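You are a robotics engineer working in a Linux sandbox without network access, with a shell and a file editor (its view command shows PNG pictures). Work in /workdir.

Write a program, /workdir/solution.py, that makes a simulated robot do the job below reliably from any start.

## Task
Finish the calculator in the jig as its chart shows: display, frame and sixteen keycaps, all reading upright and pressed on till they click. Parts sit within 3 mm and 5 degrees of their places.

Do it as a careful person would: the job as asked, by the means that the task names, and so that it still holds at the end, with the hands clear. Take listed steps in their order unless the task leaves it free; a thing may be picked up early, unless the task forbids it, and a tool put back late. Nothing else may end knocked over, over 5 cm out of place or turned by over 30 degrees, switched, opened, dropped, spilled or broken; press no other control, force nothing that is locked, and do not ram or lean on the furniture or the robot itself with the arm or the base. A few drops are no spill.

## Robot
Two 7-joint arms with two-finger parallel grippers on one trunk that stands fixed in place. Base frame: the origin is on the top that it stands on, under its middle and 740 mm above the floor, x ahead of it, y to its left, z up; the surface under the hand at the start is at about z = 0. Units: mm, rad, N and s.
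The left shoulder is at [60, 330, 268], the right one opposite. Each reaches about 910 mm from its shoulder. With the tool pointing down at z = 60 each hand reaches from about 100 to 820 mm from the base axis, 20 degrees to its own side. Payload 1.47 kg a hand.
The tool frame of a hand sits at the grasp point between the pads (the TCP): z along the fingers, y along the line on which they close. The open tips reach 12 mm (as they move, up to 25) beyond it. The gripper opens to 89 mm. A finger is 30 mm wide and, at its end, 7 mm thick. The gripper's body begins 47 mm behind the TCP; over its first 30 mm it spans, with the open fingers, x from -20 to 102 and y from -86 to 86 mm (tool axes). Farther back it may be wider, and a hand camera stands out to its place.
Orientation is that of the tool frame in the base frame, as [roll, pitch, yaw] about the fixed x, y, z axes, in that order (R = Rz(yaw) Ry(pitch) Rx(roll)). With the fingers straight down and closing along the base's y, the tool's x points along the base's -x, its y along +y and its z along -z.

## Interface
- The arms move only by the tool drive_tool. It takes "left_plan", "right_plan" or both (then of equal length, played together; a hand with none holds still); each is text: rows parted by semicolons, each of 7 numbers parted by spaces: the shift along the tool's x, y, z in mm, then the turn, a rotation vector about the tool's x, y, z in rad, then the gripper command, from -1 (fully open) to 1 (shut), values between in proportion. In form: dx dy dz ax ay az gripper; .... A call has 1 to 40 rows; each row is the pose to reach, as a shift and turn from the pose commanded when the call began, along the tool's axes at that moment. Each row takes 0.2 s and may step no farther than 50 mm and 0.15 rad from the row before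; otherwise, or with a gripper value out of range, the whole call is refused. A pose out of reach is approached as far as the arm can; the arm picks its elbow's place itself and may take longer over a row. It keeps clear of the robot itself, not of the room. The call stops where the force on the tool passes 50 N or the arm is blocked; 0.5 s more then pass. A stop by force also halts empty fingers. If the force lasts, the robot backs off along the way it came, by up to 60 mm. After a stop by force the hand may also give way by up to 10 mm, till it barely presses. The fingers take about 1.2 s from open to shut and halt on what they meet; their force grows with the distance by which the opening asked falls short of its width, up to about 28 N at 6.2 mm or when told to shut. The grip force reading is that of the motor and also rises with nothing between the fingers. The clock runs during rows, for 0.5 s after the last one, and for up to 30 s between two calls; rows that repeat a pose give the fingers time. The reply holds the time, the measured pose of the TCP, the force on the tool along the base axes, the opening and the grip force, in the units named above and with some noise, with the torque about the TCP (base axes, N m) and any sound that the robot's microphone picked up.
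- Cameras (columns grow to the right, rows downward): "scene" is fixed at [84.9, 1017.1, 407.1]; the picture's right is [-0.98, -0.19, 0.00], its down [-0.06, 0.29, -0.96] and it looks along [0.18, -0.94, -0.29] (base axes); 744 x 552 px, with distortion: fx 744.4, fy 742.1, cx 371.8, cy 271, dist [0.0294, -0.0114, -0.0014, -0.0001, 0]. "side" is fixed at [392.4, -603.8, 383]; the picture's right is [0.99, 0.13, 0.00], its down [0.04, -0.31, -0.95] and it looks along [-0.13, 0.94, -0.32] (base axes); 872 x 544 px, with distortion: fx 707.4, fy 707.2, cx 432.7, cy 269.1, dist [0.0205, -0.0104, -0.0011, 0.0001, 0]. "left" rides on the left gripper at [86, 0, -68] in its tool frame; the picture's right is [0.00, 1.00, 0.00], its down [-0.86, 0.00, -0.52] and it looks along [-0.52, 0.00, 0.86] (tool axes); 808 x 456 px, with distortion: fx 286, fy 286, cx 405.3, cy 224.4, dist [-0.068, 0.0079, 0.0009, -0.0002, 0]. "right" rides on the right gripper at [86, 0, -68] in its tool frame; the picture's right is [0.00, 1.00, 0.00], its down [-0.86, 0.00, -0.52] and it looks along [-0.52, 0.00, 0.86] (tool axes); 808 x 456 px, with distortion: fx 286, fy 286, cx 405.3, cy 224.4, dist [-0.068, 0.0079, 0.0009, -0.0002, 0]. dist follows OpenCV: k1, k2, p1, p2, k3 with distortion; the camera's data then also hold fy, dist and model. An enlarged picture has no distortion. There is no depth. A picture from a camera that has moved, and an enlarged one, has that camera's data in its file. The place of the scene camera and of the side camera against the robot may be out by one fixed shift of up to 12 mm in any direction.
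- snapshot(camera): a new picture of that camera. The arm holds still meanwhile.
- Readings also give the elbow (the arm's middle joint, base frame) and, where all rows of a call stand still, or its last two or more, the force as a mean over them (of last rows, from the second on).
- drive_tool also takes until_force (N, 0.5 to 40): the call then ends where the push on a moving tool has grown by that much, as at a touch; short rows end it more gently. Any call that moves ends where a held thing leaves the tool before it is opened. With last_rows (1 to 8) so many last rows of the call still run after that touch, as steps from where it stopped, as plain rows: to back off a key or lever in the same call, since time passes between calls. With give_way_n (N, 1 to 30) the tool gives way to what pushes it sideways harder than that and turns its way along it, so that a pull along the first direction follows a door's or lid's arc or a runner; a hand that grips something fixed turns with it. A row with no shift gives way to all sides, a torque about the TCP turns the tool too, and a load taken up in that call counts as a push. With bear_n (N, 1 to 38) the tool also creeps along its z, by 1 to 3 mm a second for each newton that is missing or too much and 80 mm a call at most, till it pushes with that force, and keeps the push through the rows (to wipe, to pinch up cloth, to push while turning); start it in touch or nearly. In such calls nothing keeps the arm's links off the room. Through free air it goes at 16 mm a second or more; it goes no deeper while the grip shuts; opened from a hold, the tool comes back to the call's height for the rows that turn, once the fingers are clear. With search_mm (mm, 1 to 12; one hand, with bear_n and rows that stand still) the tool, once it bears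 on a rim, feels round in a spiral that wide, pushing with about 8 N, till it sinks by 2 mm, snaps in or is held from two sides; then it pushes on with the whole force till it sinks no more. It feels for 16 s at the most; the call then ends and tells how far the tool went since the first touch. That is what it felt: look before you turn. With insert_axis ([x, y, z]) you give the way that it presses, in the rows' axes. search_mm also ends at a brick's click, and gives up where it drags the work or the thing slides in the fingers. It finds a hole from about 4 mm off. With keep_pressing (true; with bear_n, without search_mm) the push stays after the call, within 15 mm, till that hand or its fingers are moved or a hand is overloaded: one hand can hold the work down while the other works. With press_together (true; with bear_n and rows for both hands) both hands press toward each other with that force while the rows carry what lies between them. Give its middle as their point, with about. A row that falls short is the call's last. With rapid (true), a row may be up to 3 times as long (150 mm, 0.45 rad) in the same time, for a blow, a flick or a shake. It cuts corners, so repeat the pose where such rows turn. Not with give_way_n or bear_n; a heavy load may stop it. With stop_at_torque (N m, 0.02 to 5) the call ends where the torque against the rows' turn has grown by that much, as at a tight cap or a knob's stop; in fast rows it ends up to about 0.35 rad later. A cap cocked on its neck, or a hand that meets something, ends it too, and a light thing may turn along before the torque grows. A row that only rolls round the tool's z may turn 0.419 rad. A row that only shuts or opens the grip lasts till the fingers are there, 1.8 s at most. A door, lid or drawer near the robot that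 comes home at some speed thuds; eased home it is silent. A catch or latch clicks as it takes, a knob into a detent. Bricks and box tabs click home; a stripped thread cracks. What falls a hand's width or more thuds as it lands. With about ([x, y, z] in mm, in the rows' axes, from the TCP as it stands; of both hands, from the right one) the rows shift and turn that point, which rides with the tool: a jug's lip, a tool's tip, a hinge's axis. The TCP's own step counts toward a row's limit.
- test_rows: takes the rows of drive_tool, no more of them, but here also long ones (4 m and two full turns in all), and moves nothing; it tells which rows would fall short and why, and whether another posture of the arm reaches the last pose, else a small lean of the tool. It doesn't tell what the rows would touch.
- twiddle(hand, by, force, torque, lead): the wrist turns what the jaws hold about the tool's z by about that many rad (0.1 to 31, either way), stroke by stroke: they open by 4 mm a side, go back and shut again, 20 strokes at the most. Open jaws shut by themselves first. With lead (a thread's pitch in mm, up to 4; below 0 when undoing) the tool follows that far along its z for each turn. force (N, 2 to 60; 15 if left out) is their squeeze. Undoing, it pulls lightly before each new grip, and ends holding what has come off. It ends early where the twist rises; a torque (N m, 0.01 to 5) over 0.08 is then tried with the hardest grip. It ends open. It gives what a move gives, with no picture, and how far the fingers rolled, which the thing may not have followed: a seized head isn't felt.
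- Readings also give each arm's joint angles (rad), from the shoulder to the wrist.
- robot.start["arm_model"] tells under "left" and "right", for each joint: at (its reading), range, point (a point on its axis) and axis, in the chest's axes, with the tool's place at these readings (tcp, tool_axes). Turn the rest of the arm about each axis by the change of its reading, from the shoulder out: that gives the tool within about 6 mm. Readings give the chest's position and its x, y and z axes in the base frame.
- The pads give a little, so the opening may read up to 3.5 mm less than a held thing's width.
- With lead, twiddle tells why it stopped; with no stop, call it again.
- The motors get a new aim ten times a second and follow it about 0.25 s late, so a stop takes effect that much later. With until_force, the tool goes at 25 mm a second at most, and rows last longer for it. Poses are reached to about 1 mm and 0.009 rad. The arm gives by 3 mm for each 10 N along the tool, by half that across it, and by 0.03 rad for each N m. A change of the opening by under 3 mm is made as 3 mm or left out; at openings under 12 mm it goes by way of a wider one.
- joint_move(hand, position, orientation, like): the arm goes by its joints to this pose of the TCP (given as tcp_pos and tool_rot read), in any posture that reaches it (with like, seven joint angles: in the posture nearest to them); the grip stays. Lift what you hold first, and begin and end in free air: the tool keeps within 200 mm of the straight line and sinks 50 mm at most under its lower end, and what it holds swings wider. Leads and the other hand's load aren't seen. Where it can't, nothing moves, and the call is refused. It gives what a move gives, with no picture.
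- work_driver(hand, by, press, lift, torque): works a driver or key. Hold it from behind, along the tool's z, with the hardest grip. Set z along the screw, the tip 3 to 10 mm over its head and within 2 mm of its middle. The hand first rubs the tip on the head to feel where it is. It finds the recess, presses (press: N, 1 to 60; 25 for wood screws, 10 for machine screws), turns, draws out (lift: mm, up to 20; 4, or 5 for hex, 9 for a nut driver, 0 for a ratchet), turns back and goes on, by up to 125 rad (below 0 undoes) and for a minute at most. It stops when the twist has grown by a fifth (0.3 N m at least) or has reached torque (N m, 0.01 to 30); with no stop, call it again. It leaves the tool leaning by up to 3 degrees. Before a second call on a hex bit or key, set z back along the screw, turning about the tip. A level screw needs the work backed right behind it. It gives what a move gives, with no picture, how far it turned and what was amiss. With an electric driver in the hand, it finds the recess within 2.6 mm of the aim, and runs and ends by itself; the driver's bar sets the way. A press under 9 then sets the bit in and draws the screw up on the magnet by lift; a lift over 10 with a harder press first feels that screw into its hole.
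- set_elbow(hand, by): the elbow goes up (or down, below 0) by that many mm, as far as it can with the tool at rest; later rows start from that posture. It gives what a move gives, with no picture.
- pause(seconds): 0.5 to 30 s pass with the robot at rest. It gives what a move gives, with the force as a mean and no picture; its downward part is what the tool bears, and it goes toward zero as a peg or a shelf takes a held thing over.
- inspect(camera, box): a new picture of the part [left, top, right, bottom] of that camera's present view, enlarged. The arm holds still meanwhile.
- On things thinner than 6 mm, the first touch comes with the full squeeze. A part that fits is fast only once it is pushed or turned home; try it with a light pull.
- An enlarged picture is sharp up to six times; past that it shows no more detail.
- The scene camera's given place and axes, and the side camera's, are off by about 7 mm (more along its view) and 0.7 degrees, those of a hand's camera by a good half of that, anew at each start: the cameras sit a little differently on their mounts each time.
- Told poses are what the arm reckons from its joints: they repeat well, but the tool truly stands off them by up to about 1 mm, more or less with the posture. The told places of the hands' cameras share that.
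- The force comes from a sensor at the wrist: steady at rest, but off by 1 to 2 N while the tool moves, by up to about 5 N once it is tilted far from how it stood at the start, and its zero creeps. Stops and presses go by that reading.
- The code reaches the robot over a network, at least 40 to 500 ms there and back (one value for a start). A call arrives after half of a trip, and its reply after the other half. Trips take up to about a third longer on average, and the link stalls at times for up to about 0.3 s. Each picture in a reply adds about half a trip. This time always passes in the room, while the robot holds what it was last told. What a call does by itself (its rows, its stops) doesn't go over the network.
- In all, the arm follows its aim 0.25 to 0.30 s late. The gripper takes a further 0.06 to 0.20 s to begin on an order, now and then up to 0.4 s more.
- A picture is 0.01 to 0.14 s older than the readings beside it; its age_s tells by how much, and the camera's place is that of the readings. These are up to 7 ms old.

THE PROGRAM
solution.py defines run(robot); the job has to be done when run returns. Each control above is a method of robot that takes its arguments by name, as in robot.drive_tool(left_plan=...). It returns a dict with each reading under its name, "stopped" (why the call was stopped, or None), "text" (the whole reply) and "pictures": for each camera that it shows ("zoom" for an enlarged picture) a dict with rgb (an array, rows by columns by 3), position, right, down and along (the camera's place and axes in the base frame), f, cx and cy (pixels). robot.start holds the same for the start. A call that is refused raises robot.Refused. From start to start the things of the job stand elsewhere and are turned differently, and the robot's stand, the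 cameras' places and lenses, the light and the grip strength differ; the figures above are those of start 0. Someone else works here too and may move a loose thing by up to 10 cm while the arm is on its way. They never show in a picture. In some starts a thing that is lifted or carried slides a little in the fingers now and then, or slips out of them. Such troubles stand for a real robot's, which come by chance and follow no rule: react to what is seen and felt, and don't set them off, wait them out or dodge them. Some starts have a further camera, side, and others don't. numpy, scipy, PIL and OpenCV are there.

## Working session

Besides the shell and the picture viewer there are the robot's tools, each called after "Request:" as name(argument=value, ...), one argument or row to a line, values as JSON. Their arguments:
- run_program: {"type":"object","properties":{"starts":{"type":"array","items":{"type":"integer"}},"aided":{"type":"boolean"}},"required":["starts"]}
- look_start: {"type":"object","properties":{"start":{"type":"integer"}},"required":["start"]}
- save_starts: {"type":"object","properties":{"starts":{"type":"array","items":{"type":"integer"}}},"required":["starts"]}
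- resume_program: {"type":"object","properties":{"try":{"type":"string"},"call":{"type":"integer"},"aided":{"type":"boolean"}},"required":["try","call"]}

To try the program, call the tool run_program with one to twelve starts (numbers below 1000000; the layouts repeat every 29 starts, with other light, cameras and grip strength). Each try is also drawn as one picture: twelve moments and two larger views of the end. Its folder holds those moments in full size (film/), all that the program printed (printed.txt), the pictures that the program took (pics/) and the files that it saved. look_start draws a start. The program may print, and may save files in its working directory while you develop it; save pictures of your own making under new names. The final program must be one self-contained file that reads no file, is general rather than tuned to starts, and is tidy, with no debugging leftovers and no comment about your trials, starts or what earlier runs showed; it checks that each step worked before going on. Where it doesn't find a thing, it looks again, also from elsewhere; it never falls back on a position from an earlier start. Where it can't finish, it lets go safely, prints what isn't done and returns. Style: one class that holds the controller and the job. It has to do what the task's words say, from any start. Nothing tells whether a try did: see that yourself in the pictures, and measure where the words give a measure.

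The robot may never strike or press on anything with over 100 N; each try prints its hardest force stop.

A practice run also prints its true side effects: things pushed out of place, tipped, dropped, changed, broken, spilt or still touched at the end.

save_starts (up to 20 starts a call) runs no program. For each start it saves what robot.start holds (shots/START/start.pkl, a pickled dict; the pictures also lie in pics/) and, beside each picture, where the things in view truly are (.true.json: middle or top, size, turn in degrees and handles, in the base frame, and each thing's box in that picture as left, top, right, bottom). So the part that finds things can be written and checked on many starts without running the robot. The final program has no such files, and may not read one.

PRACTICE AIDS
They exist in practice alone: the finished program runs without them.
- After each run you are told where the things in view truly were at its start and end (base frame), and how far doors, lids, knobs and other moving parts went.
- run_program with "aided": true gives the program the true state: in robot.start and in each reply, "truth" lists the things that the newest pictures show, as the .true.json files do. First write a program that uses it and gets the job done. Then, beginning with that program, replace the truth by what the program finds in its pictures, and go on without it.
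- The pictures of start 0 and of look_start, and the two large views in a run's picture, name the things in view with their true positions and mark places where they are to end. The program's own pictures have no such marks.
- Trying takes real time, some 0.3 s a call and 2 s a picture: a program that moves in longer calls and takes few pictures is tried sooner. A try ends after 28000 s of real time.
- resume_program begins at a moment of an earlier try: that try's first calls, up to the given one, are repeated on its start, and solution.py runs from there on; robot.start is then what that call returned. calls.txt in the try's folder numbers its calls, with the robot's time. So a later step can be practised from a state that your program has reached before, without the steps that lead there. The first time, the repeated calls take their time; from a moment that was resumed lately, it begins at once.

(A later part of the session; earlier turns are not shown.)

View /workdir/pics/m1.png

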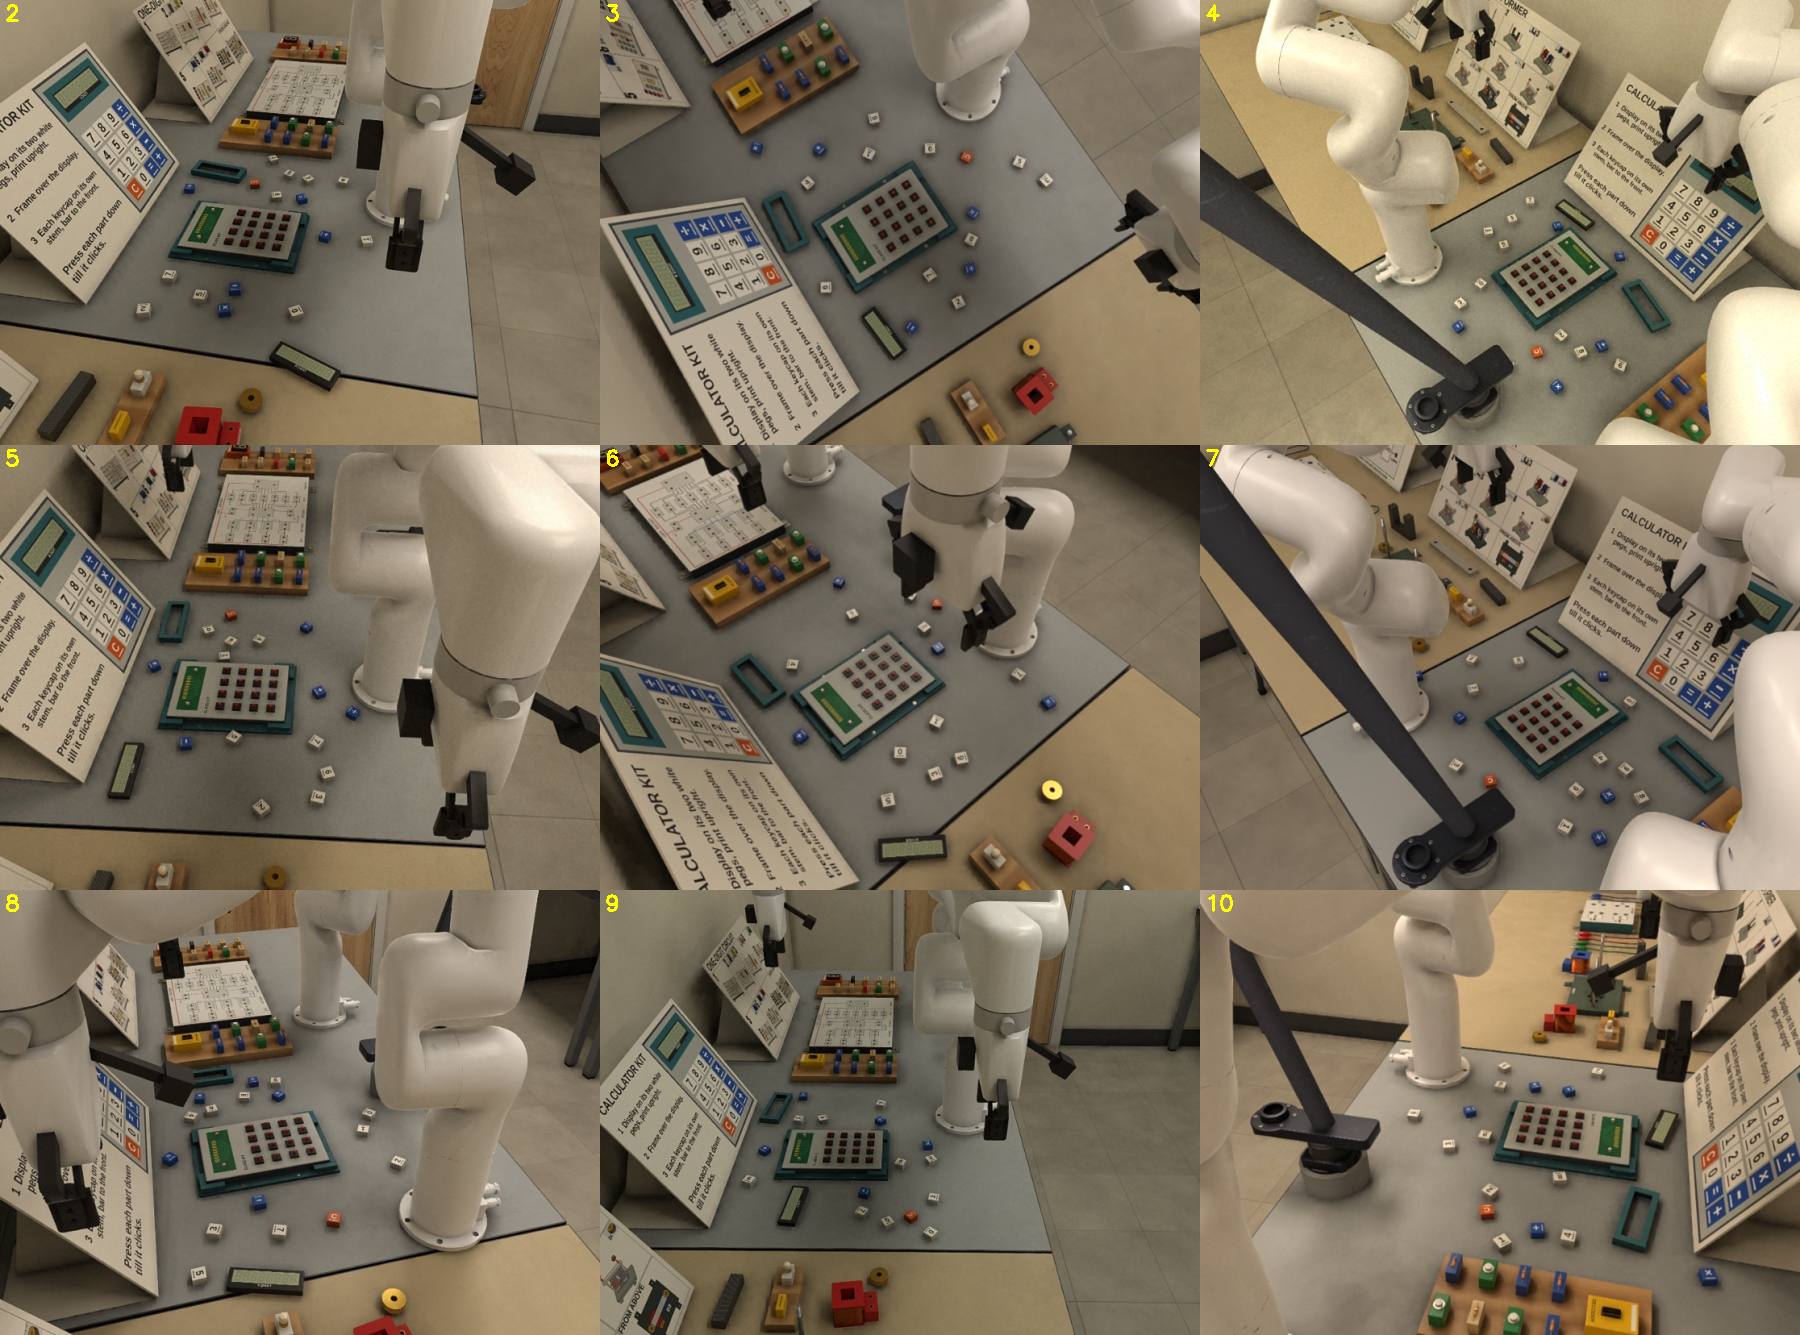

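View /workdir/pics/m2.png

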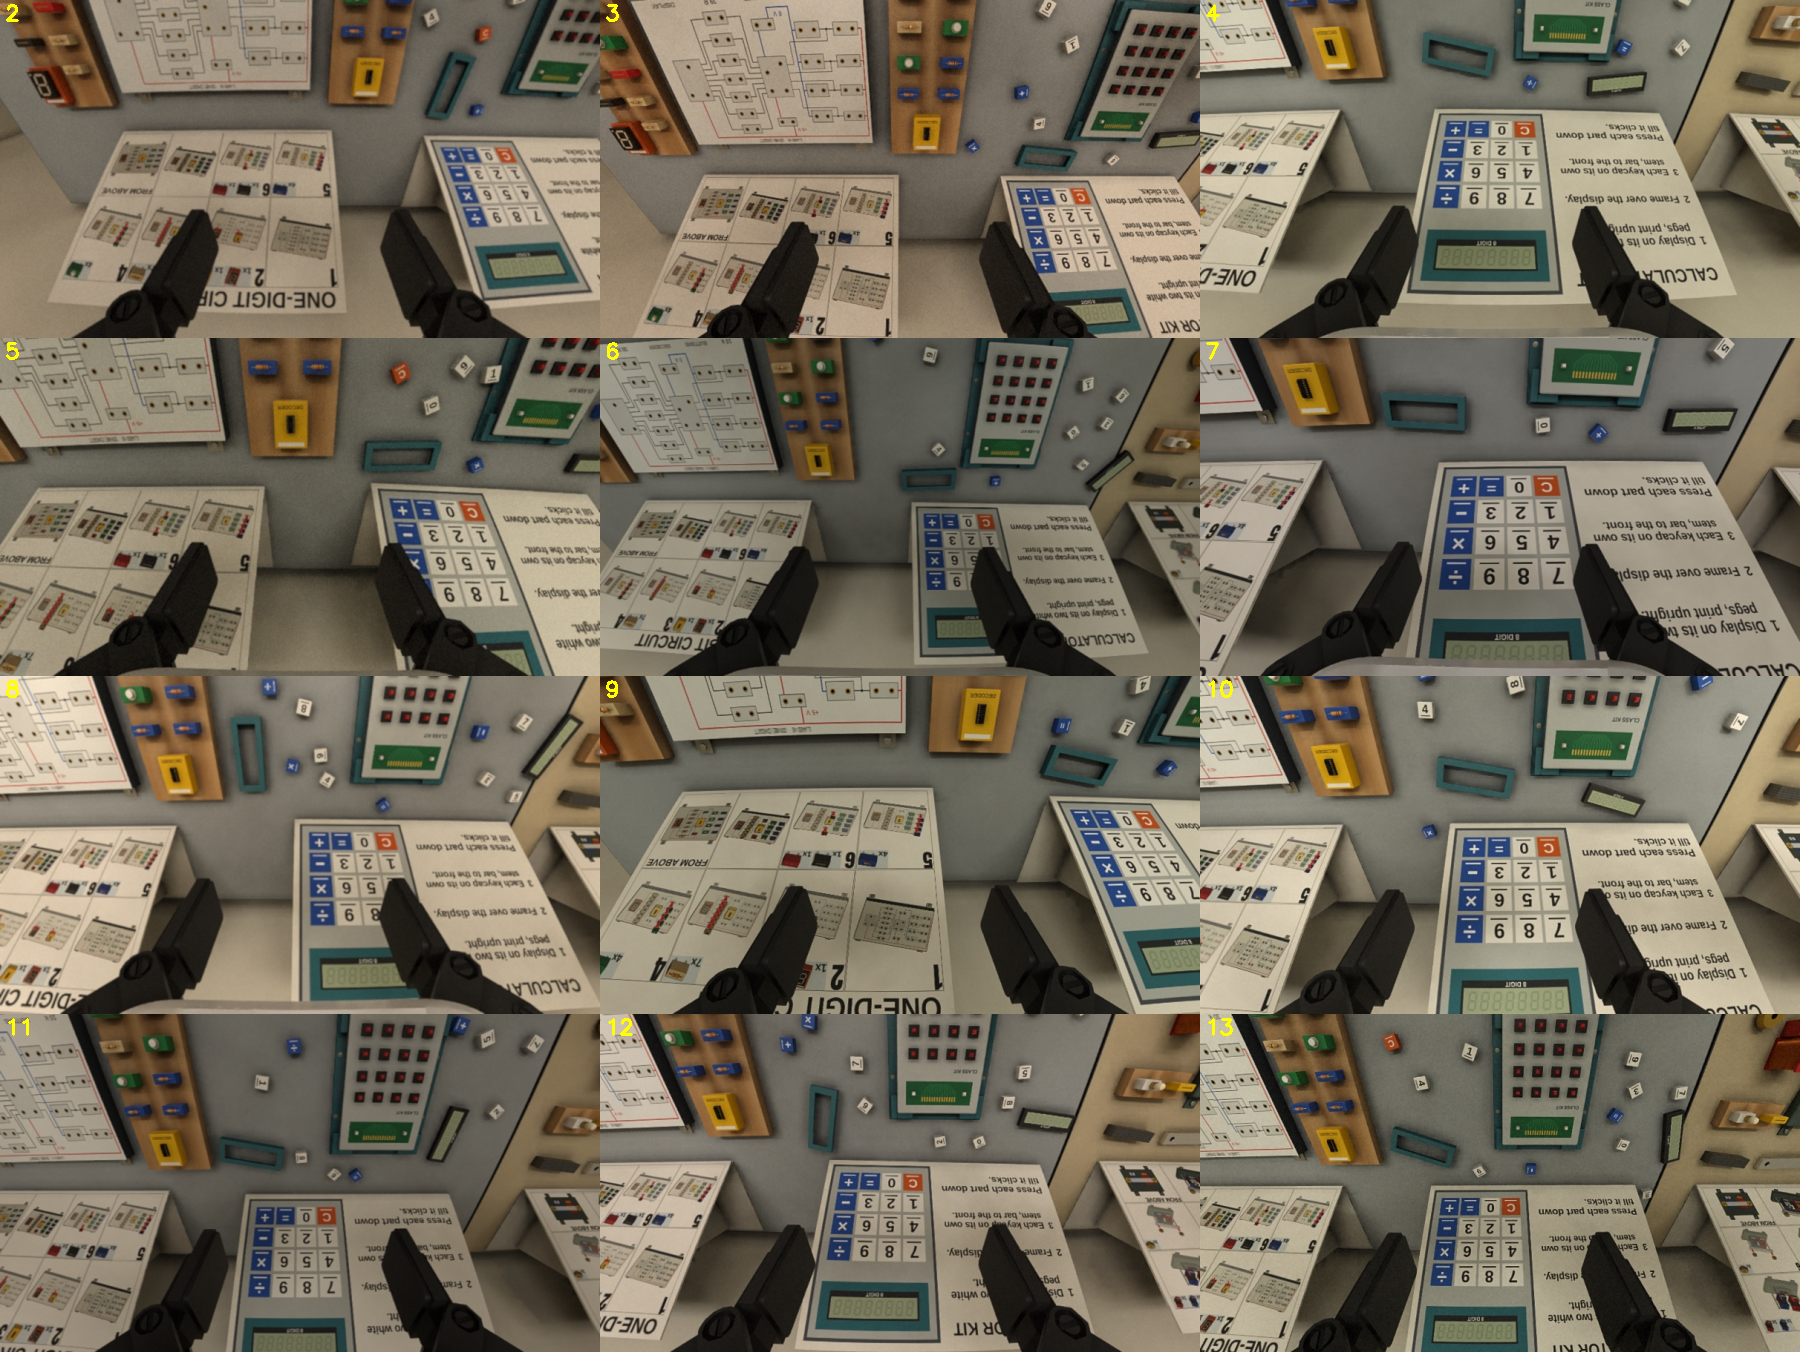

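```bash
cd /workdir && python3 -c "import matplotlib; print(matplotlib.__version__)"; python3 -c "import torch" ; python3 -c "import sklearn"; pip list 2>/dev/null; fc-list | head; cat > ov2.py <<'E'
import pickle,json,glob,numpy as np,cv2
S=1.2
im=np.full((int(800*S),int(1150*S),3),255,np.uint8)
def px(x,y): return int((850-y)*S),int((700-x)*S)
for x in range(-100,701,100): cv2.line(im,px(x,850),px(x,-300),(220,220,220)); cv2.putText(im,str(x),px(x,850),0,0.5,(0,0,0))
for y in range(-300,851,100): cv2.line(im,px(-100,y),px(700,y),(220,220,220)); cv2.putText(im,str(y),px(-90,y),0,0.5,(0,0,0))
cv2.circle(im,px(60,330),int(63*S),(0,0,0));cv2.circle(im,px(0,0),int(45*S),(0,0,0))
for i in range(40):
    th={}
    for f in glob.glob(f'shots/{i}/pics/*.true.json'):
        for t in json.load(open(f))['things']: th[t['name']]=t
    for n,t in th.items():
        c=(0,0,255) if 'module' in n else (0,160,0) if 'frame' in n else (255,0,0)
        a=np.radians(t['yaw']);R=np.array([[np.cos(a),-np.sin(a)],[np.sin(a),np.cos(a)]])
        q=np.array([[1,1],[1,-1],[-1,-1],[-1,1]])*np.array(t['size'][:2])/2@R.T+t['centre'][:2]
        cv2.polylines(im,[np.array([px(*p) for p in q])],True,c)
        if np.hypot(t['centre'][0]-60,t['centre'][1]-330)<125 or np.hypot(*t['centre'][:2])<140: print(i,n,t['centre'],t['yaw'],np.hypot(t['centre'][0]-60,t['centre'][1]-330).round(),np.hypot(*t['centre'][:2]).round()); cv2.putText(im,str(i),px(*t['centre'][:2]),0,0.4,(0,0,0))
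cv2.imwrite('pics/lay.png',im)
E
python3 ov2.py
```

```text
0 four keycap [136.0, 267.0, 7.0] -174.0 99.0 300.0
4 four keycap [87.0, 12.0, 7.0] -152.0 319.0 88.0
5 divide keycap [123.0, 402.0, 7.0] 56.0 96.0 420.0
6 seven keycap [115.0, 419.0, 7.0] 10.0 105.0 434.0
7 minus keycap [135.0, 376.0, 7.0] 166.0 88.0 400.0
7 clear keycap [107.0, 87.0, 7.0] 157.0 248.0 138.0
8 two keycap [80.0, 209.0, 7.0] -135.0 123.0 224.0
8 zero keycap [82.0, 73.0, 7.0] 42.0 258.0 110.0
11 times keycap [100.0, 54.0, 7.0] -59.0 279.0 114.0
12 minus keycap [168.0, 272.0, 7.0] -93.0 123.0 320.0
13 two keycap [133.0, 245.0, 7.0] -117.0 112.0 279.0
14 nine keycap [87.0, 61.0, 7.0] 125.0 270.0 106.0
14 five keycap [157.0, 288.0, 7.0] -75.0 106.0 328.0
14 times keycap [120.0, -28.0, 7.0] -53.0 363.0 123.0
15 seven keycap [109.0, 419.0, 7.0] 100.0 102.0 433.0
15 four keycap [173.0, 286.0, 7.0] -95.0 121.0 334.0
16 one keycap [108.0, 414.0, 7.0] -115.0 97.0 428.0
16 minus keycap [88.0, 259.0, 7.0] 10.0 76.0 274.0
16 clear keycap [67.0, 217.0, 7.0] -143.0 113.0 227.0
16 zero keycap [164.0, 322.0, 7.0] 32.0 104.0 361.0
17 clear keycap [172.0, 325.0, 7.0] -15.0 112.0 368.0
18 zero keycap [122.0, 419.0, 7.0] 110.0 108.0 436.0
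19 eight keycap [107.0, 12.0, 7.0] 39.0 321.0 108.0
19 two keycap [156.0, 320.0, 7.0] 25.0 97.0 356.0
19 clear keycap [66.0, -63.0, 7.0] -157.0 393.0 91.0
20 divide keycap [82.0, 4.0, 7.0] -141.0 327.0 82.0
20 five keycap [66.0, 61.0, 7.0] 125.0 269.0 90.0
22 one keycap [113.0, -21.0, 7.0] 17.0 355.0 115.0
23 nine keycap [97.0, 238.0, 7.0] 104.0 99.0 257.0
23 minus keycap [157.0, 276.0, 7.0] -144.0 111.0 318.0
24 eight keycap [104.0, 242.0, 7.0] -42.0 98.0 263.0
24 divide keycap [179.0, 337.0, 7.0] 19.0 119.0 382.0
25 times keycap [91.0, 214.0, 7.0] -68.0 120.0 233.0
26 divide keycap [159.0, 360.0, 7.0] 21.0 103.0 394.0
26 four keycap [81.0, 89.0, 7.0] 46.0 242.0 120.0
26 minus keycap [156.0, 274.0, 7.0] 165.0 111.0 315.0
26 zero keycap [183.0, 315.0, 7.0] 106.0 124.0 364.0
27 five keycap [31.0, 125.0, 7.0] 11.0 207.0 129.0
27 one keycap [101.0, 31.0, 7.0] -60.0 302.0 106.0
28 eight keycap [131.0, 400.0, 7.0] 177.0 100.0 421.0
29 four keycap [136.0, 267.0, 7.0] -174.0 99.0 300.0
33 four keycap [87.0, 12.0, 7.0] -152.0 319.0 88.0
34 eight keycap [76.0, 237.0, 7.0] 129.0 94.0 249.0
34 divide keycap [123.0, 402.0, 7.0] 56.0 96.0 420.0
35 seven keycap [115.0, 419.0, 7.0] 10.0 105.0 434.0
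35 divide keycap [72.0, 74.0, 7.0] -101.0 256.0 103.0
36 minus keycap [135.0, 376.0, 7.0] 166.0 88.0 400.0
36 clear keycap [107.0, 87.0, 7.0] 157.0 248.0 138.0
37 two keycap [80.0, 209.0, 7.0] -135.0 123.0 224.0
37 zero keycap [82.0, 73.0, 7.0] 42.0 258.0 110.0Traceback (most recent call last):
  File "<string>", line 1, in <module>
    import matplotlib; print(matplotlib.__version__)
    ^^^^^^^^^^^^^^^^^
ModuleNotFoundError: No module named 'matplotlib'
Traceback (most recent call last):
  File "<string>", line 1, in <module>
    import torch
ModuleNotFoundError: No module named 'torch'
Traceback (most recent call last):
  File "<string>", line 1, in <module>
    import sklearn
ModuleNotFoundError: No module named 'sklearn'
bash: fc-list: command not found
```

View /workdir/pics/lay.png

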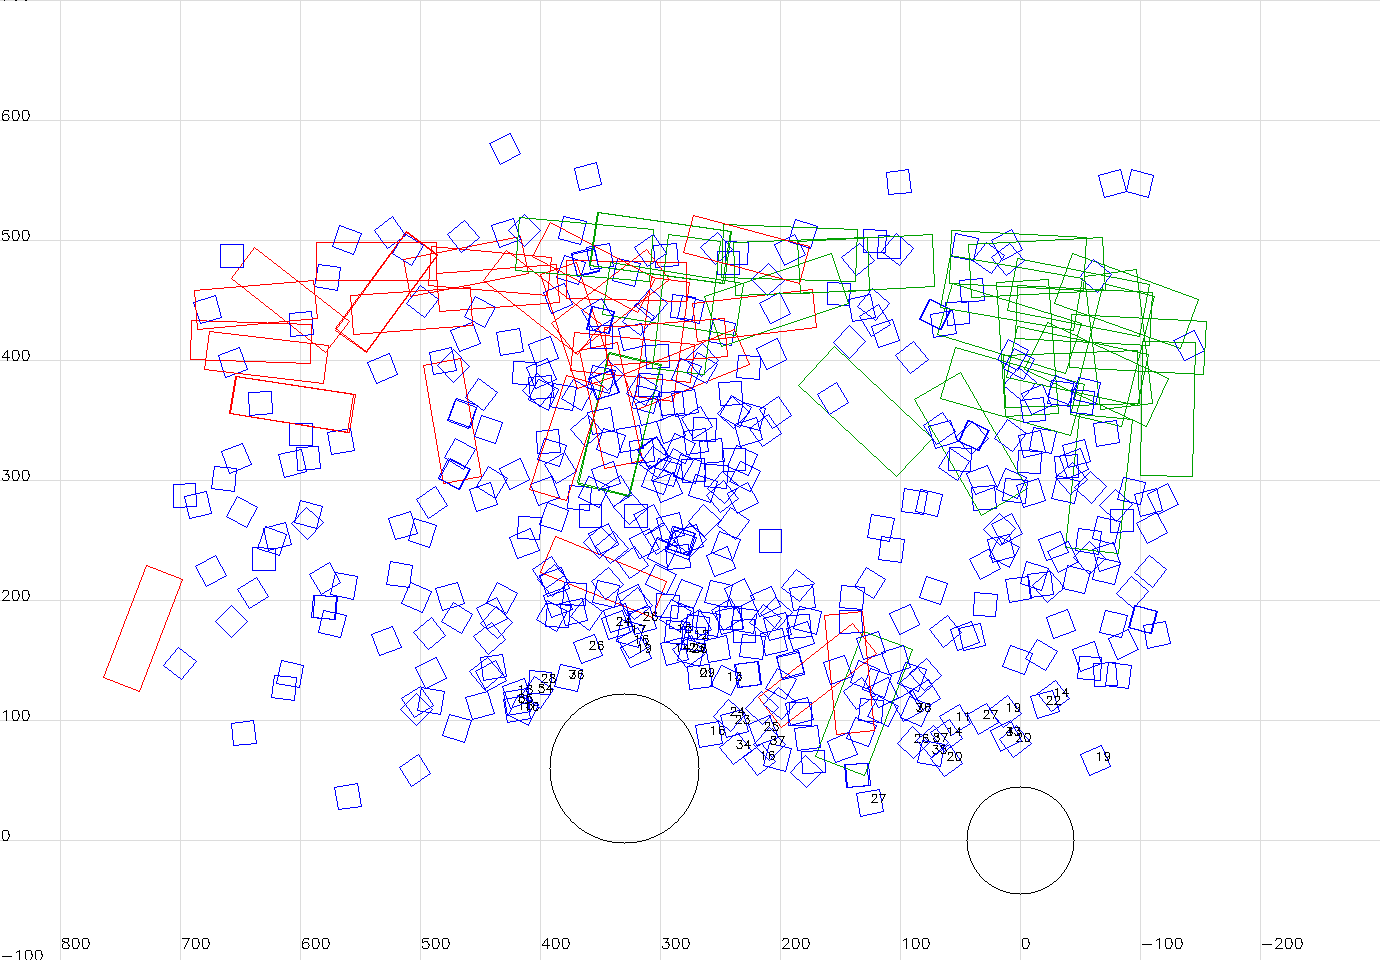

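```bash
cd /workdir && cat > base.py <<'E'
import numpy as np, time, pickle
from scipy.spatial.transform import Rotation as Rot
def rpy(r): return Rot.from_euler('xyz',r).as_matrix()
def down(yaw,pitch=0.0):
    # yaw 0: tool x along base -x
    return Rot.from_euler('z',yaw).as_matrix()@np.diag([-1.,1,-1])@Rot.from_euler('y',pitch).as_matrix()
class B:
    def __init__(s,robot):
        s.r=robot; s.o=robot.start; s.g={'left':-1,'right':-1}; s.n=0
        s.cmd={h:s.pose(h) for h in ('left','right')}
    def pose(s,h): return np.array(s.o[h+'_tcp_pos'],float),rpy(s.o[h+'_tool_rot'])
    def rows(s,h,p,R,g,step=45,hold=0):
        p0,R0=s.cmd[h]
        d=R0.T@(np.array(p,float)-p0); a=Rot.from_matrix(R0.T@R).as_rotvec()
        n=int(max(1,np.ceil(np.linalg.norm(d)/step),np.ceil(np.linalg.norm(a)/0.14)))
        fr=[(i+1)/n for i in range(n)]+[1]*hold
        return ';'.join(' '.join('%.4f'%v for v in [*(d*f),*(a*f),g]) for f in fr)
    def go(s,h,p,R=None,g=None,step=45,hold=0,**kw):
        if R is None: R=s.cmd[h][1]
        if g is not None: s.g[h]=g
        t=time.time()
        s.o=s.r.drive_tool(**{h+'_plan':s.rows(h,p,R,s.g[h],step,hold)},**kw)
        s.cmd[h]=(np.array(p,float),R)
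        if s.o['stopped'] or kw: s.cmd[h]=s.pose(h)
        print('go',h,np.round(p,1),'->',s.o[h+'_tcp_pos'],s.o[h+'_tool_rot'],'F',s.o[h+'_ft_force'],'w',s.o[h+'_width'],s.o[h+'_grip_force'],'stop',s.o['stopped'],list(s.o.get('pictures',{})),'t',s.o['time_s'],'real %.1f'%(time.time()-t))
        return s.o
    def save(s,name,o=None):
        pickle.dump(o or s.o,open(name+'.pkl','wb'))
E
cat > probe1.py <<'E'
def run(robot):
    import os,sys
    print(os.getcwd(),os.listdir('.'),os.path.exists('/workdir/base.py'),[m for m in dir(robot) if not m.startswith('_')])
    b=B(robot)
    o=b.go('right',[330,140,230],down(0,-0.0))
    print(o['text']); print({k:v for k,v in o.items() if k not in('text','pictures')})
    t=time.time();o=robot.snapshot(camera='right');print(time.time()-t,o['text'],o.keys()); b.save('a1',o)
    b.go('right',[330,140,150],down(0,0.54))
    o=robot.snapshot(camera='right'); b.save('a2',o)
    t=time.time();o=robot.inspect(camera='right',box=[305,124,505,324]); print(time.time()-t,o['text'],{k:(v if k!='rgb' else v.shape) for k,v in o['pictures']['zoom'].items()}); b.save('a3',o)
    b.go('right',[400,140,70],down(0,0))
    o=robot.snapshot(camera='right'); b.save('a4',o)
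    o=robot.inspect(camera='right',box=[305,124,505,324]); b.save('a5',o)
    b.go('right',[350,140,70],down(0,0),g=1,hold=6)
    o=robot.snapshot(camera='right'); b.save('a6',o)
    o=robot.inspect(camera='right',box=[305,124,505,324]); b.save('a7',o)
    o=robot.inspect(camera='side',box=[370,200,590,420]); b.save('a8',o)
    o=robot.test_rows(right_plan='0 0 -100 0 0 0 1; 300 0 -100 0 0 0 1; 300 0 50 0 0 0 1'); print(o)
    o=robot.pause(seconds=0.5); print(o)
E
cat base.py probe1.py > solution.py
```

```text
(no output)
```

Request:
run_program(
  starts=[0],
  aided=true,
)

```text
start 0: the program ran to its end; ended at 9 s after 14 calls; force stops 0; side effects: none; picture: runs/004_start0/film.png
truly, at the start (base frame, mm): display module middle [477.0, 355.0, 6.0], turned 62.0 degrees; display frame middle [477.0, -14.0, 7.0], turned -87.0 degrees; seven keycap middle [138.0, 227.0, 7.0], turned 8.0 degrees; eight keycap middle [138.0, 79.0, 7.0], turned 131.0 degrees; nine keycap middle [205.0, 371.0, 7.0], turned -93.0 degrees; divide keycap middle [189.0, 203.0, 7.0], turned -43.0 degrees; four keycap middle [136.0, 267.0, 7.0], turned -174.0 degrees; five keycap middle [403.0, 302.0, 7.0], turned -178.0 degrees; six keycap middle [290.0, 355.0, 7.0], turned 154.0 degrees; times keycap middle [505.0, 181.0, 7.0], turned 163.0 degrees; one keycap middle [243.0, 16.0, 7.0], turned -77.0 degrees; two keycap middle [313.0, 285.0, 7.0], turned -30.0 degrees; three keycap middle [187.0, 287.0, 7.0], turned -32.0 degrees; minus keycap middle [337.0, 39.0, 7.0], turned 155.0 degrees; clear keycap middle [301.0, -43.0, 7.0], turned 42.0 degrees; zero keycap middle [334.0, 325.0, 7.0], turned -80.0 degrees
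truly, at the end (base frame, mm): display module middle [477.0, 355.0, 6.0], turned 62.0 degrees; display frame middle [477.0, -14.0, 7.0], turned -87.0 degrees; seven keycap middle [138.0, 227.0, 7.0], turned 8.0 degrees; eight keycap middle [138.0, 79.0, 7.0], turned 131.0 degrees; nine keycap middle [205.0, 371.0, 7.0], turned -93.0 degrees; divide keycap middle [189.0, 203.0, 7.0], turned -43.0 degrees; four keycap middle [136.0, 267.0, 7.0], turned -174.0 degrees; five keycap middle [403.0, 302.0, 7.0], turned -178.0 degrees; six keycap middle [290.0, 355.0, 7.0], turned 154.0 degrees; times keycap middle [505.0, 181.0, 7.0], turned 163.0 degrees; one keycap middle [243.0, 16.0, 7.0], turned -77.0 degrees; two keycap middle [313.0, 285.0, 7.0], turned -30.0 degrees; three keycap middle [187.0, 287.0, 7.0], turned -32.0 degrees; minus keycap middle [337.0, 39.0, 7.0], turned 155.0 degrees; clear keycap middle [301.0, -43.0, 7.0], turned 42.0 degrees; zero keycap middle [334.0, 325.0, 7.0], turned -80.0 degrees
rque': [0.02, -0.02, 0.0], 'right_width': 0.0, 'right_grip_force': 18.1, 'right_joint angles': [0.963, 0.471, 0.061, 1.89, -0.042, 0.78, -2.093], 'right_elbow': [160.0, -180.9, 505.0], 'chest position': [0.0, -0.0, 267.9], 'chest axes': [[1.0, 0.0, 0.0], [0.0, 1.0, 0.0], [0.0, 0.0, 1.0]], 'truth': [{'name': 'display module', 'centre': [477.0, 355.0, 6.0], 'size': [100.0, 32.0, 11.0], 'yaw': 62.0, 'tilt': 0, 'foot_top_z': [0.0, 11.0]}, {'name': 'display frame', 'centre': [477.0, -14.0, 7.0], 'size': [112.0, 44.0, 14.0], 'yaw': -87.0, 'tilt': 0, 'foot_top_z': [0.0, 14.0]}, {'name': 'seven keycap', 'centre': [138.0, 227.0, 7.0], 'size': [19.0, 19.0, 13.0], 'yaw': 8.0, 'tilt': 0, 'foot_top_z': [0.0, 13.0]}, {'name': 'eight keycap', 'centre': [138.0, 79.0, 7.0], 'size':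 [19.0, 19.0, 13.0], 'yaw': 131.0, 'tilt': 0, 'foot_top_z': [0.0, 13.0]}, {'name': 'nine keycap', 'centre': [205.0, 371.0, 7.0], 'size': [19.0, 19.0, 13.0], 'yaw': -93.0, 'tilt': 0, 'foot_top_z': [0.0, 13.0]}, {'name': 'divide keycap', 'centre': [189.0, 203.0, 7.0], 'size': [19.0, 19.0, 13.0], 'yaw': -43.0, 'tilt': 0, 'foot_top_z': [0.0, 13.0]}, {'name': 'four keycap', 'centre': [136.0, 267.0, 7.0], 'size': [19.0, 19.0, 13.0], 'yaw': -174.0, 'tilt': 0, 'foot_top_z': [0.0, 13.0]}, {'name': 'five keycap', 'centre': [403.0, 302.0, 7.0], 'size': [19.0, 19.0, 13.0], 'yaw': -178.0, 'tilt': 0, 'foot_top_z': [0.0, 13.0]}, {'name': 'six keycap', 'centre': [290.0, 355.0, 7.0], 'size': [19.0, 19.0, 13.0], 'yaw': 154.0, 'tilt': 0, 'foot_top_z': [0.0, 13.0]}, {'name': 'times keycap', 'centre': [505.0, 181.0, 7.0], 'size': [19.0, 19.0, 13.0], 'yaw': 163.0, 'tilt': 0, 'foot_top_z': [0.0, 13.0]}, {'name': 'one keycap', 'centre': [243.0, 16.0, 7.0], 'size': [19.0, 19.0, 13.0], 'yaw': -77.0, 'tilt': 0, 'foot_top_z': [0.0, 13.0]}, {'name': 'two keycap', 'centre': [313.0, 285.0, 7.0], 'size': [19.0, 19.0, 13.0], 'yaw': -30.0, 'tilt': 0, 'foot_top_z': [0.0, 13.0]}, {'name': 'three keycap', 'centre': [187.0, 287.0, 7.0], 'size': [19.0, 19.0, 13.0], 'yaw': -32.0, 'tilt': 0, 'foot_top_z': [0.0, 13.0]}, {'name': 'minus keycap', 'centre': [337.0, 39.0, 7.0], 'size': [19.0, 19.0, 13.0], 'yaw': 155.0, 'tilt': 0, 'foot_top_z': [0.0, 13.0]}, {'name': 'clear keycap', 'centre': [301.0, -43.0, 7.0], 'size': [19.0, 19.0, 13.0], 'yaw': 42.0, 'tilt': 0, 'foot_top_z': [0.0, 13.0]}, {'name': 'zero keycap', 'centre': [334.0, 325.0, 7.0], 'size': [19.0, 19.0, 13.0], 'yaw': -80.0, 'tilt': 0, 'foot_top_z': [0.0, 13.0]}], 'pictures': {}}
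```

```bash
cd /workdir && ls -R runs/004_start0 | head -80; cut -c1-1500 runs/004_start0/printed.txt | sed "s/'truth.*//" | head -120; cat runs/004_start0/calls.txt | cut -c1-200
```

```text
runs/004_start0:
a1.pkl
a2.pkl
a3.pkl
a4.pkl
a5.pkl
a6.pkl
a7.pkl
a8.pkl
calls.txt
film
film.png
pics
printed.txt
solution.py

runs/004_start0/film:
00_0s.png
01_0s.png
02_0s.png
03_7s.png
04_7s.png
05_7s.png
06_7s.png
07_7s.png
08_7s.png
09_9s.png
10_9s.png
11_9s.png

runs/004_start0/pics:
000_left.json
000_left.png
000_right.json
000_right.png
000_scene.json
000_scene.png
000_side.json
000_side.png
002_right.json
002_right.png
004_right.json
004_right.png
005_zoom.json
005_zoom.png
007_right.json
007_right.png
008_zoom.json
008_zoom.png
011_right.json
011_right.png
012_zoom.json
012_zoom.png
013_zoom.json
013_zoom.png
/workdir/runs/004_start0 ['.link', 'solution.py', 'printed.txt', 'pics'] True ['Refused', 'start']
go right [330 140 230] -> [329.2, 139.9, 229.8] [-3.14, 0.0, -3.141] F [-0.2, 0.2, 0.5] w 88.9 0.1 stop None [] t 1.4 real 0.5
time_s: 1.4
left_tcp_pos: [376.0, 489.9, 354.5]
left_tool_rot: [3.14, 0.0, -3.141]
left_ft_force: [0.0, 0.0, 0.0]
left_wrist_torque: [0.0, 0.01, 0.0]
left_width: 88.9
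left_grip_force: 0.0
left_joint angles: [-0.899, -0.447, 0.33, 2.082, 0.141, 1.485, 2.531]
left_elbow: [23.1, 255.2, 553.8]
right_tcp_pos: [329.2, 139.9, 229.8]
right_tool_rot: [-3.14, 0.0, -3.141]
right_ft_force: [-0.2, 0.2, 0.5]
right_wrist_torque: [-0.03, -0.02, -0.01]
right_width: 88.9
right_grip_force: 0.1
right_joint angles: [0.909, 0.241, 0.157, 1.737, -0.042, 1.168, -2.063]
right_elbow: [127.0, -229.9, 539.9]
right joints allow a turn about the tool's z of: [5.236, -1.047]
chest position: [0.0, -0.0, 267.9]
chest axes: [[1.0, 0.0, 0.0], [0.0, 1.0, 0.0], [0.0, 0.0, 1.0]]
{'stopped': None, 'time_s': 1.4, 'left_tcp_pos': [376.0, 489.9, 354.5], 'left_tool_rot': [3.14, 0.0, -3.141], 'left_ft_force': [0.0, 0.0, 0.0], 'left_wrist_torque': [0.0, 0.01, 0.0], 'left_width': 88.9, 'left_grip_force': 0.0, 'left_joint angles': [-0.899, -0.447, 0.33, 2.082, 0.141, 1.485, 2.531], 'left_elbow': [23.1, 255.2, 553.8], 'right_tcp_pos': [329.2, 139.9, 229.8], 'right_tool_rot': [-3.14, 0.0, -3.141], 'right_ft_force': [-0.2, 0.2, 0.5], 'right_wrist_torque': [-0.03, -0.02, -0.01], 'right_width': 88.9, 'right_grip_force': 0.1, 'right_joint angles': [0.909, 0.241, 0.157, 1.737, -0.042, 1.168, -2.063], 'right_elbow': [127.0, -229.9, 539.9], "right joints allow a turn about the tool's z of": [5.236, -1.047], 'chest position': [0.0, -0.0, 267.9], 'chest axes': [[1.0, 0.0, 0.0], [0.0, 1.0, 0.0], [0.0, 0.0, 1.0]], 
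1.212982416152954 taken dict_keys(['stopped', 'text', 'taken', 
go right [330 140 150] -> [329.8, 140.1, 150.6] [-3.142, -0.536, 3.136] F [-1.3, -0.2, 0.1] w 88.9 0.0 stop None [] t 3.1 real 0.5
0.8989744186401367 2.24 times; it has an f, cx and cy of its own {'position': array([288.8, 140.3, 252.6]), 'right': array([ 0.0048,  1.    , -0.0011]), 'down': array([ 1.    , -0.0047,  0.0076]), 'along': array([ 0.0077, -0.0011, -1.    ]), 'f': 640.2, 'cx': 404.5, 'cy': 228.8, 'age_s': 0.039, 'rgb': (455, 808, 3)}
go right [400 140  70] -> [400.4, 140.0, 70.2] [-3.138, -0.002, 3.14] F [-0.1, 0.3, 0.4] w 88.9 0.0 stop None [] t 4.7 real 0.5
go right [350 140  70] -> [350.2, 139.9, 70.1] [3.142, 0.001, 3.138] F [-0.1, -0.2, 0.1] w 0.0 17.6 stop None [] t 7.1 real 0.7
{'stopped': None, 'text': 'every row is in reach', 'every row is in reach': '', 
{'stopped': None, 'text': 'time_s: 8.5\nleft_tcp_pos: [376.1, 489.9, 354.5]\nleft_tool_rot: [3.141, 0.0, -3.141]\nleft_ft_force: [0.0, 0.0, 0.0]\nleft_mean force: [0.04, -0.04, -0.07]\nleft_wrist_torque: [0.01, 0.01, 0.0]\nleft_width: 88.9\nleft_grip_force: 0.1\nleft_joint angles: [-0.899, -0.445, 0.33, 2.08, 0.141, 1.485, 2.531]\nleft_elbow: [22.9, 256.2, 554.1]\nright_tcp_pos: [350.2, 139.9, 70.1]\nright_tool_rot: [3.142, 0.001, 3.138]\nright_ft_force: [-0.1, -0.2, 0.1]\nright_mean force: [-0.1, -0.21, 0.18]\nright_wrist_torque: [0.02, -0.02, 0.0]\nright_width: 0.0\nright_grip_force: 18.1\nright_joint angles: [0.963, 0.471, 0.061, 1.89, -0.042, 0.78, -2.093]\nright_elbow: [160.0, -180.9, 505.0]\nchest position: [0.0, -0.0, 267.9]\nchest axes: [[1.0, 0.0, 0.0], [0.0, 1.0, 0.0], [0.0, 0.0, 1.0]]', 'time_s': 8.5, 'left_tcp_pos': [376.1, 489.9, 354.5], 'left_tool_rot': [3.141, 0.0, -3.141], 'left_ft_force': [0.0, 0.0, 0.0], 'left_mean force':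 [0.04, -0.04, -0.07], 'left_wrist_torque': [0.01, 0.01, 0.0], 'left_width': 88.9, 'left_grip_force': 0.1, 'left_joint angles': [-0.899, -0.445, 0.33, 2.08, 0.141, 1.485, 2.531], 'left_elbow': [22.9, 256.2, 554.1], 'right_tcp_pos': [350.2, 139.9, 70.1], 'right_tool_rot': [3.142, 0.001, 3.138], 'right_ft_force': [-0.1, -0.2, 0.1], 'right_mean force': [-0.1, -0.21, 0.18], 'right_wrist_torque': [0.02, -0.02, 0.0], 'right_width': 0.0, 'right_grip_force': 18.1, 'right_joint angles': [0.963, 0.471, 0.061, 1.89, -0.042, 0.78, -2.093], 'right_elbow
1 1.4 s drive_tool
2 1.5 s snapshot
3 3.1 s drive_tool
4 3.2 s snapshot
5 3.3 s inspect
6 4.7 s drive_tool
7 4.8 s snapshot
8 4.9 s inspect
9 7.1 s drive_tool
10 7.2 s snapshot
11 7.2 s inspect
12 7.3 s inspect
13 7.5 s test_rows
14 8.5 s pause
```

```bash
cd /workdir && python3 - <<'E'
import cv2,numpy as np
d='runs/004_start0/pics/'
ims=[cv2.imread(d+n+'.png') for n in ['002_right','004_right','005_zoom','007_right','008_zoom','011_right','012_zoom','013_zoom']]
print([i.shape for i in ims])
ims=[cv2.resize(i,(808,456)) for i in ims]
cv2.imwrite('pics/m1.png',np.vstack([np.hstack(ims[k:k+2]) for k in range(0,8,2)]))
E
cat runs/004_start0/pics/01*.json
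```

```text
[(456, 808, 3), (456, 808, 3), (455, 808, 3), (456, 808, 3), (455, 808, 3), (456, 808, 3), (455, 808, 3), (545, 872, 3)]
{"position": [262.1, 140.1, 137.4], "right": [0.0032, 1.0, -0.0009], "down": [0.8544, -0.0022, 0.5197], "along": [0.5196, -0.0024, -0.8544], "f": 286.0, "cx": 405.3, "cy": 224.4, "fy": 286.0, "dist": [-0.068, 0.0079, 0.0009, -0.0002, 0], "model": "radial", "age_s": 0.031}{"position": [262.1, 140.1, 137.4], "right": [0.0032, 1.0, -0.0009], "down": [0.8544, -0.0022, 0.5197], "along": [0.5196, -0.0024, -0.8544], "f": 640.2, "cx": 404.5, "cy": 228.8, "age_s": 0.021}{"position": [392.4, -603.8, 383.0], "right": [0.9911, 0.1334, 0.0], "down": [0.0424, -0.3149, -0.9482], "along": [-0.1265, 0.9397, -0.3177], "f": 1752.7, "cx": 318.9, "cy": 171.0, "age_s": 0.031}
```

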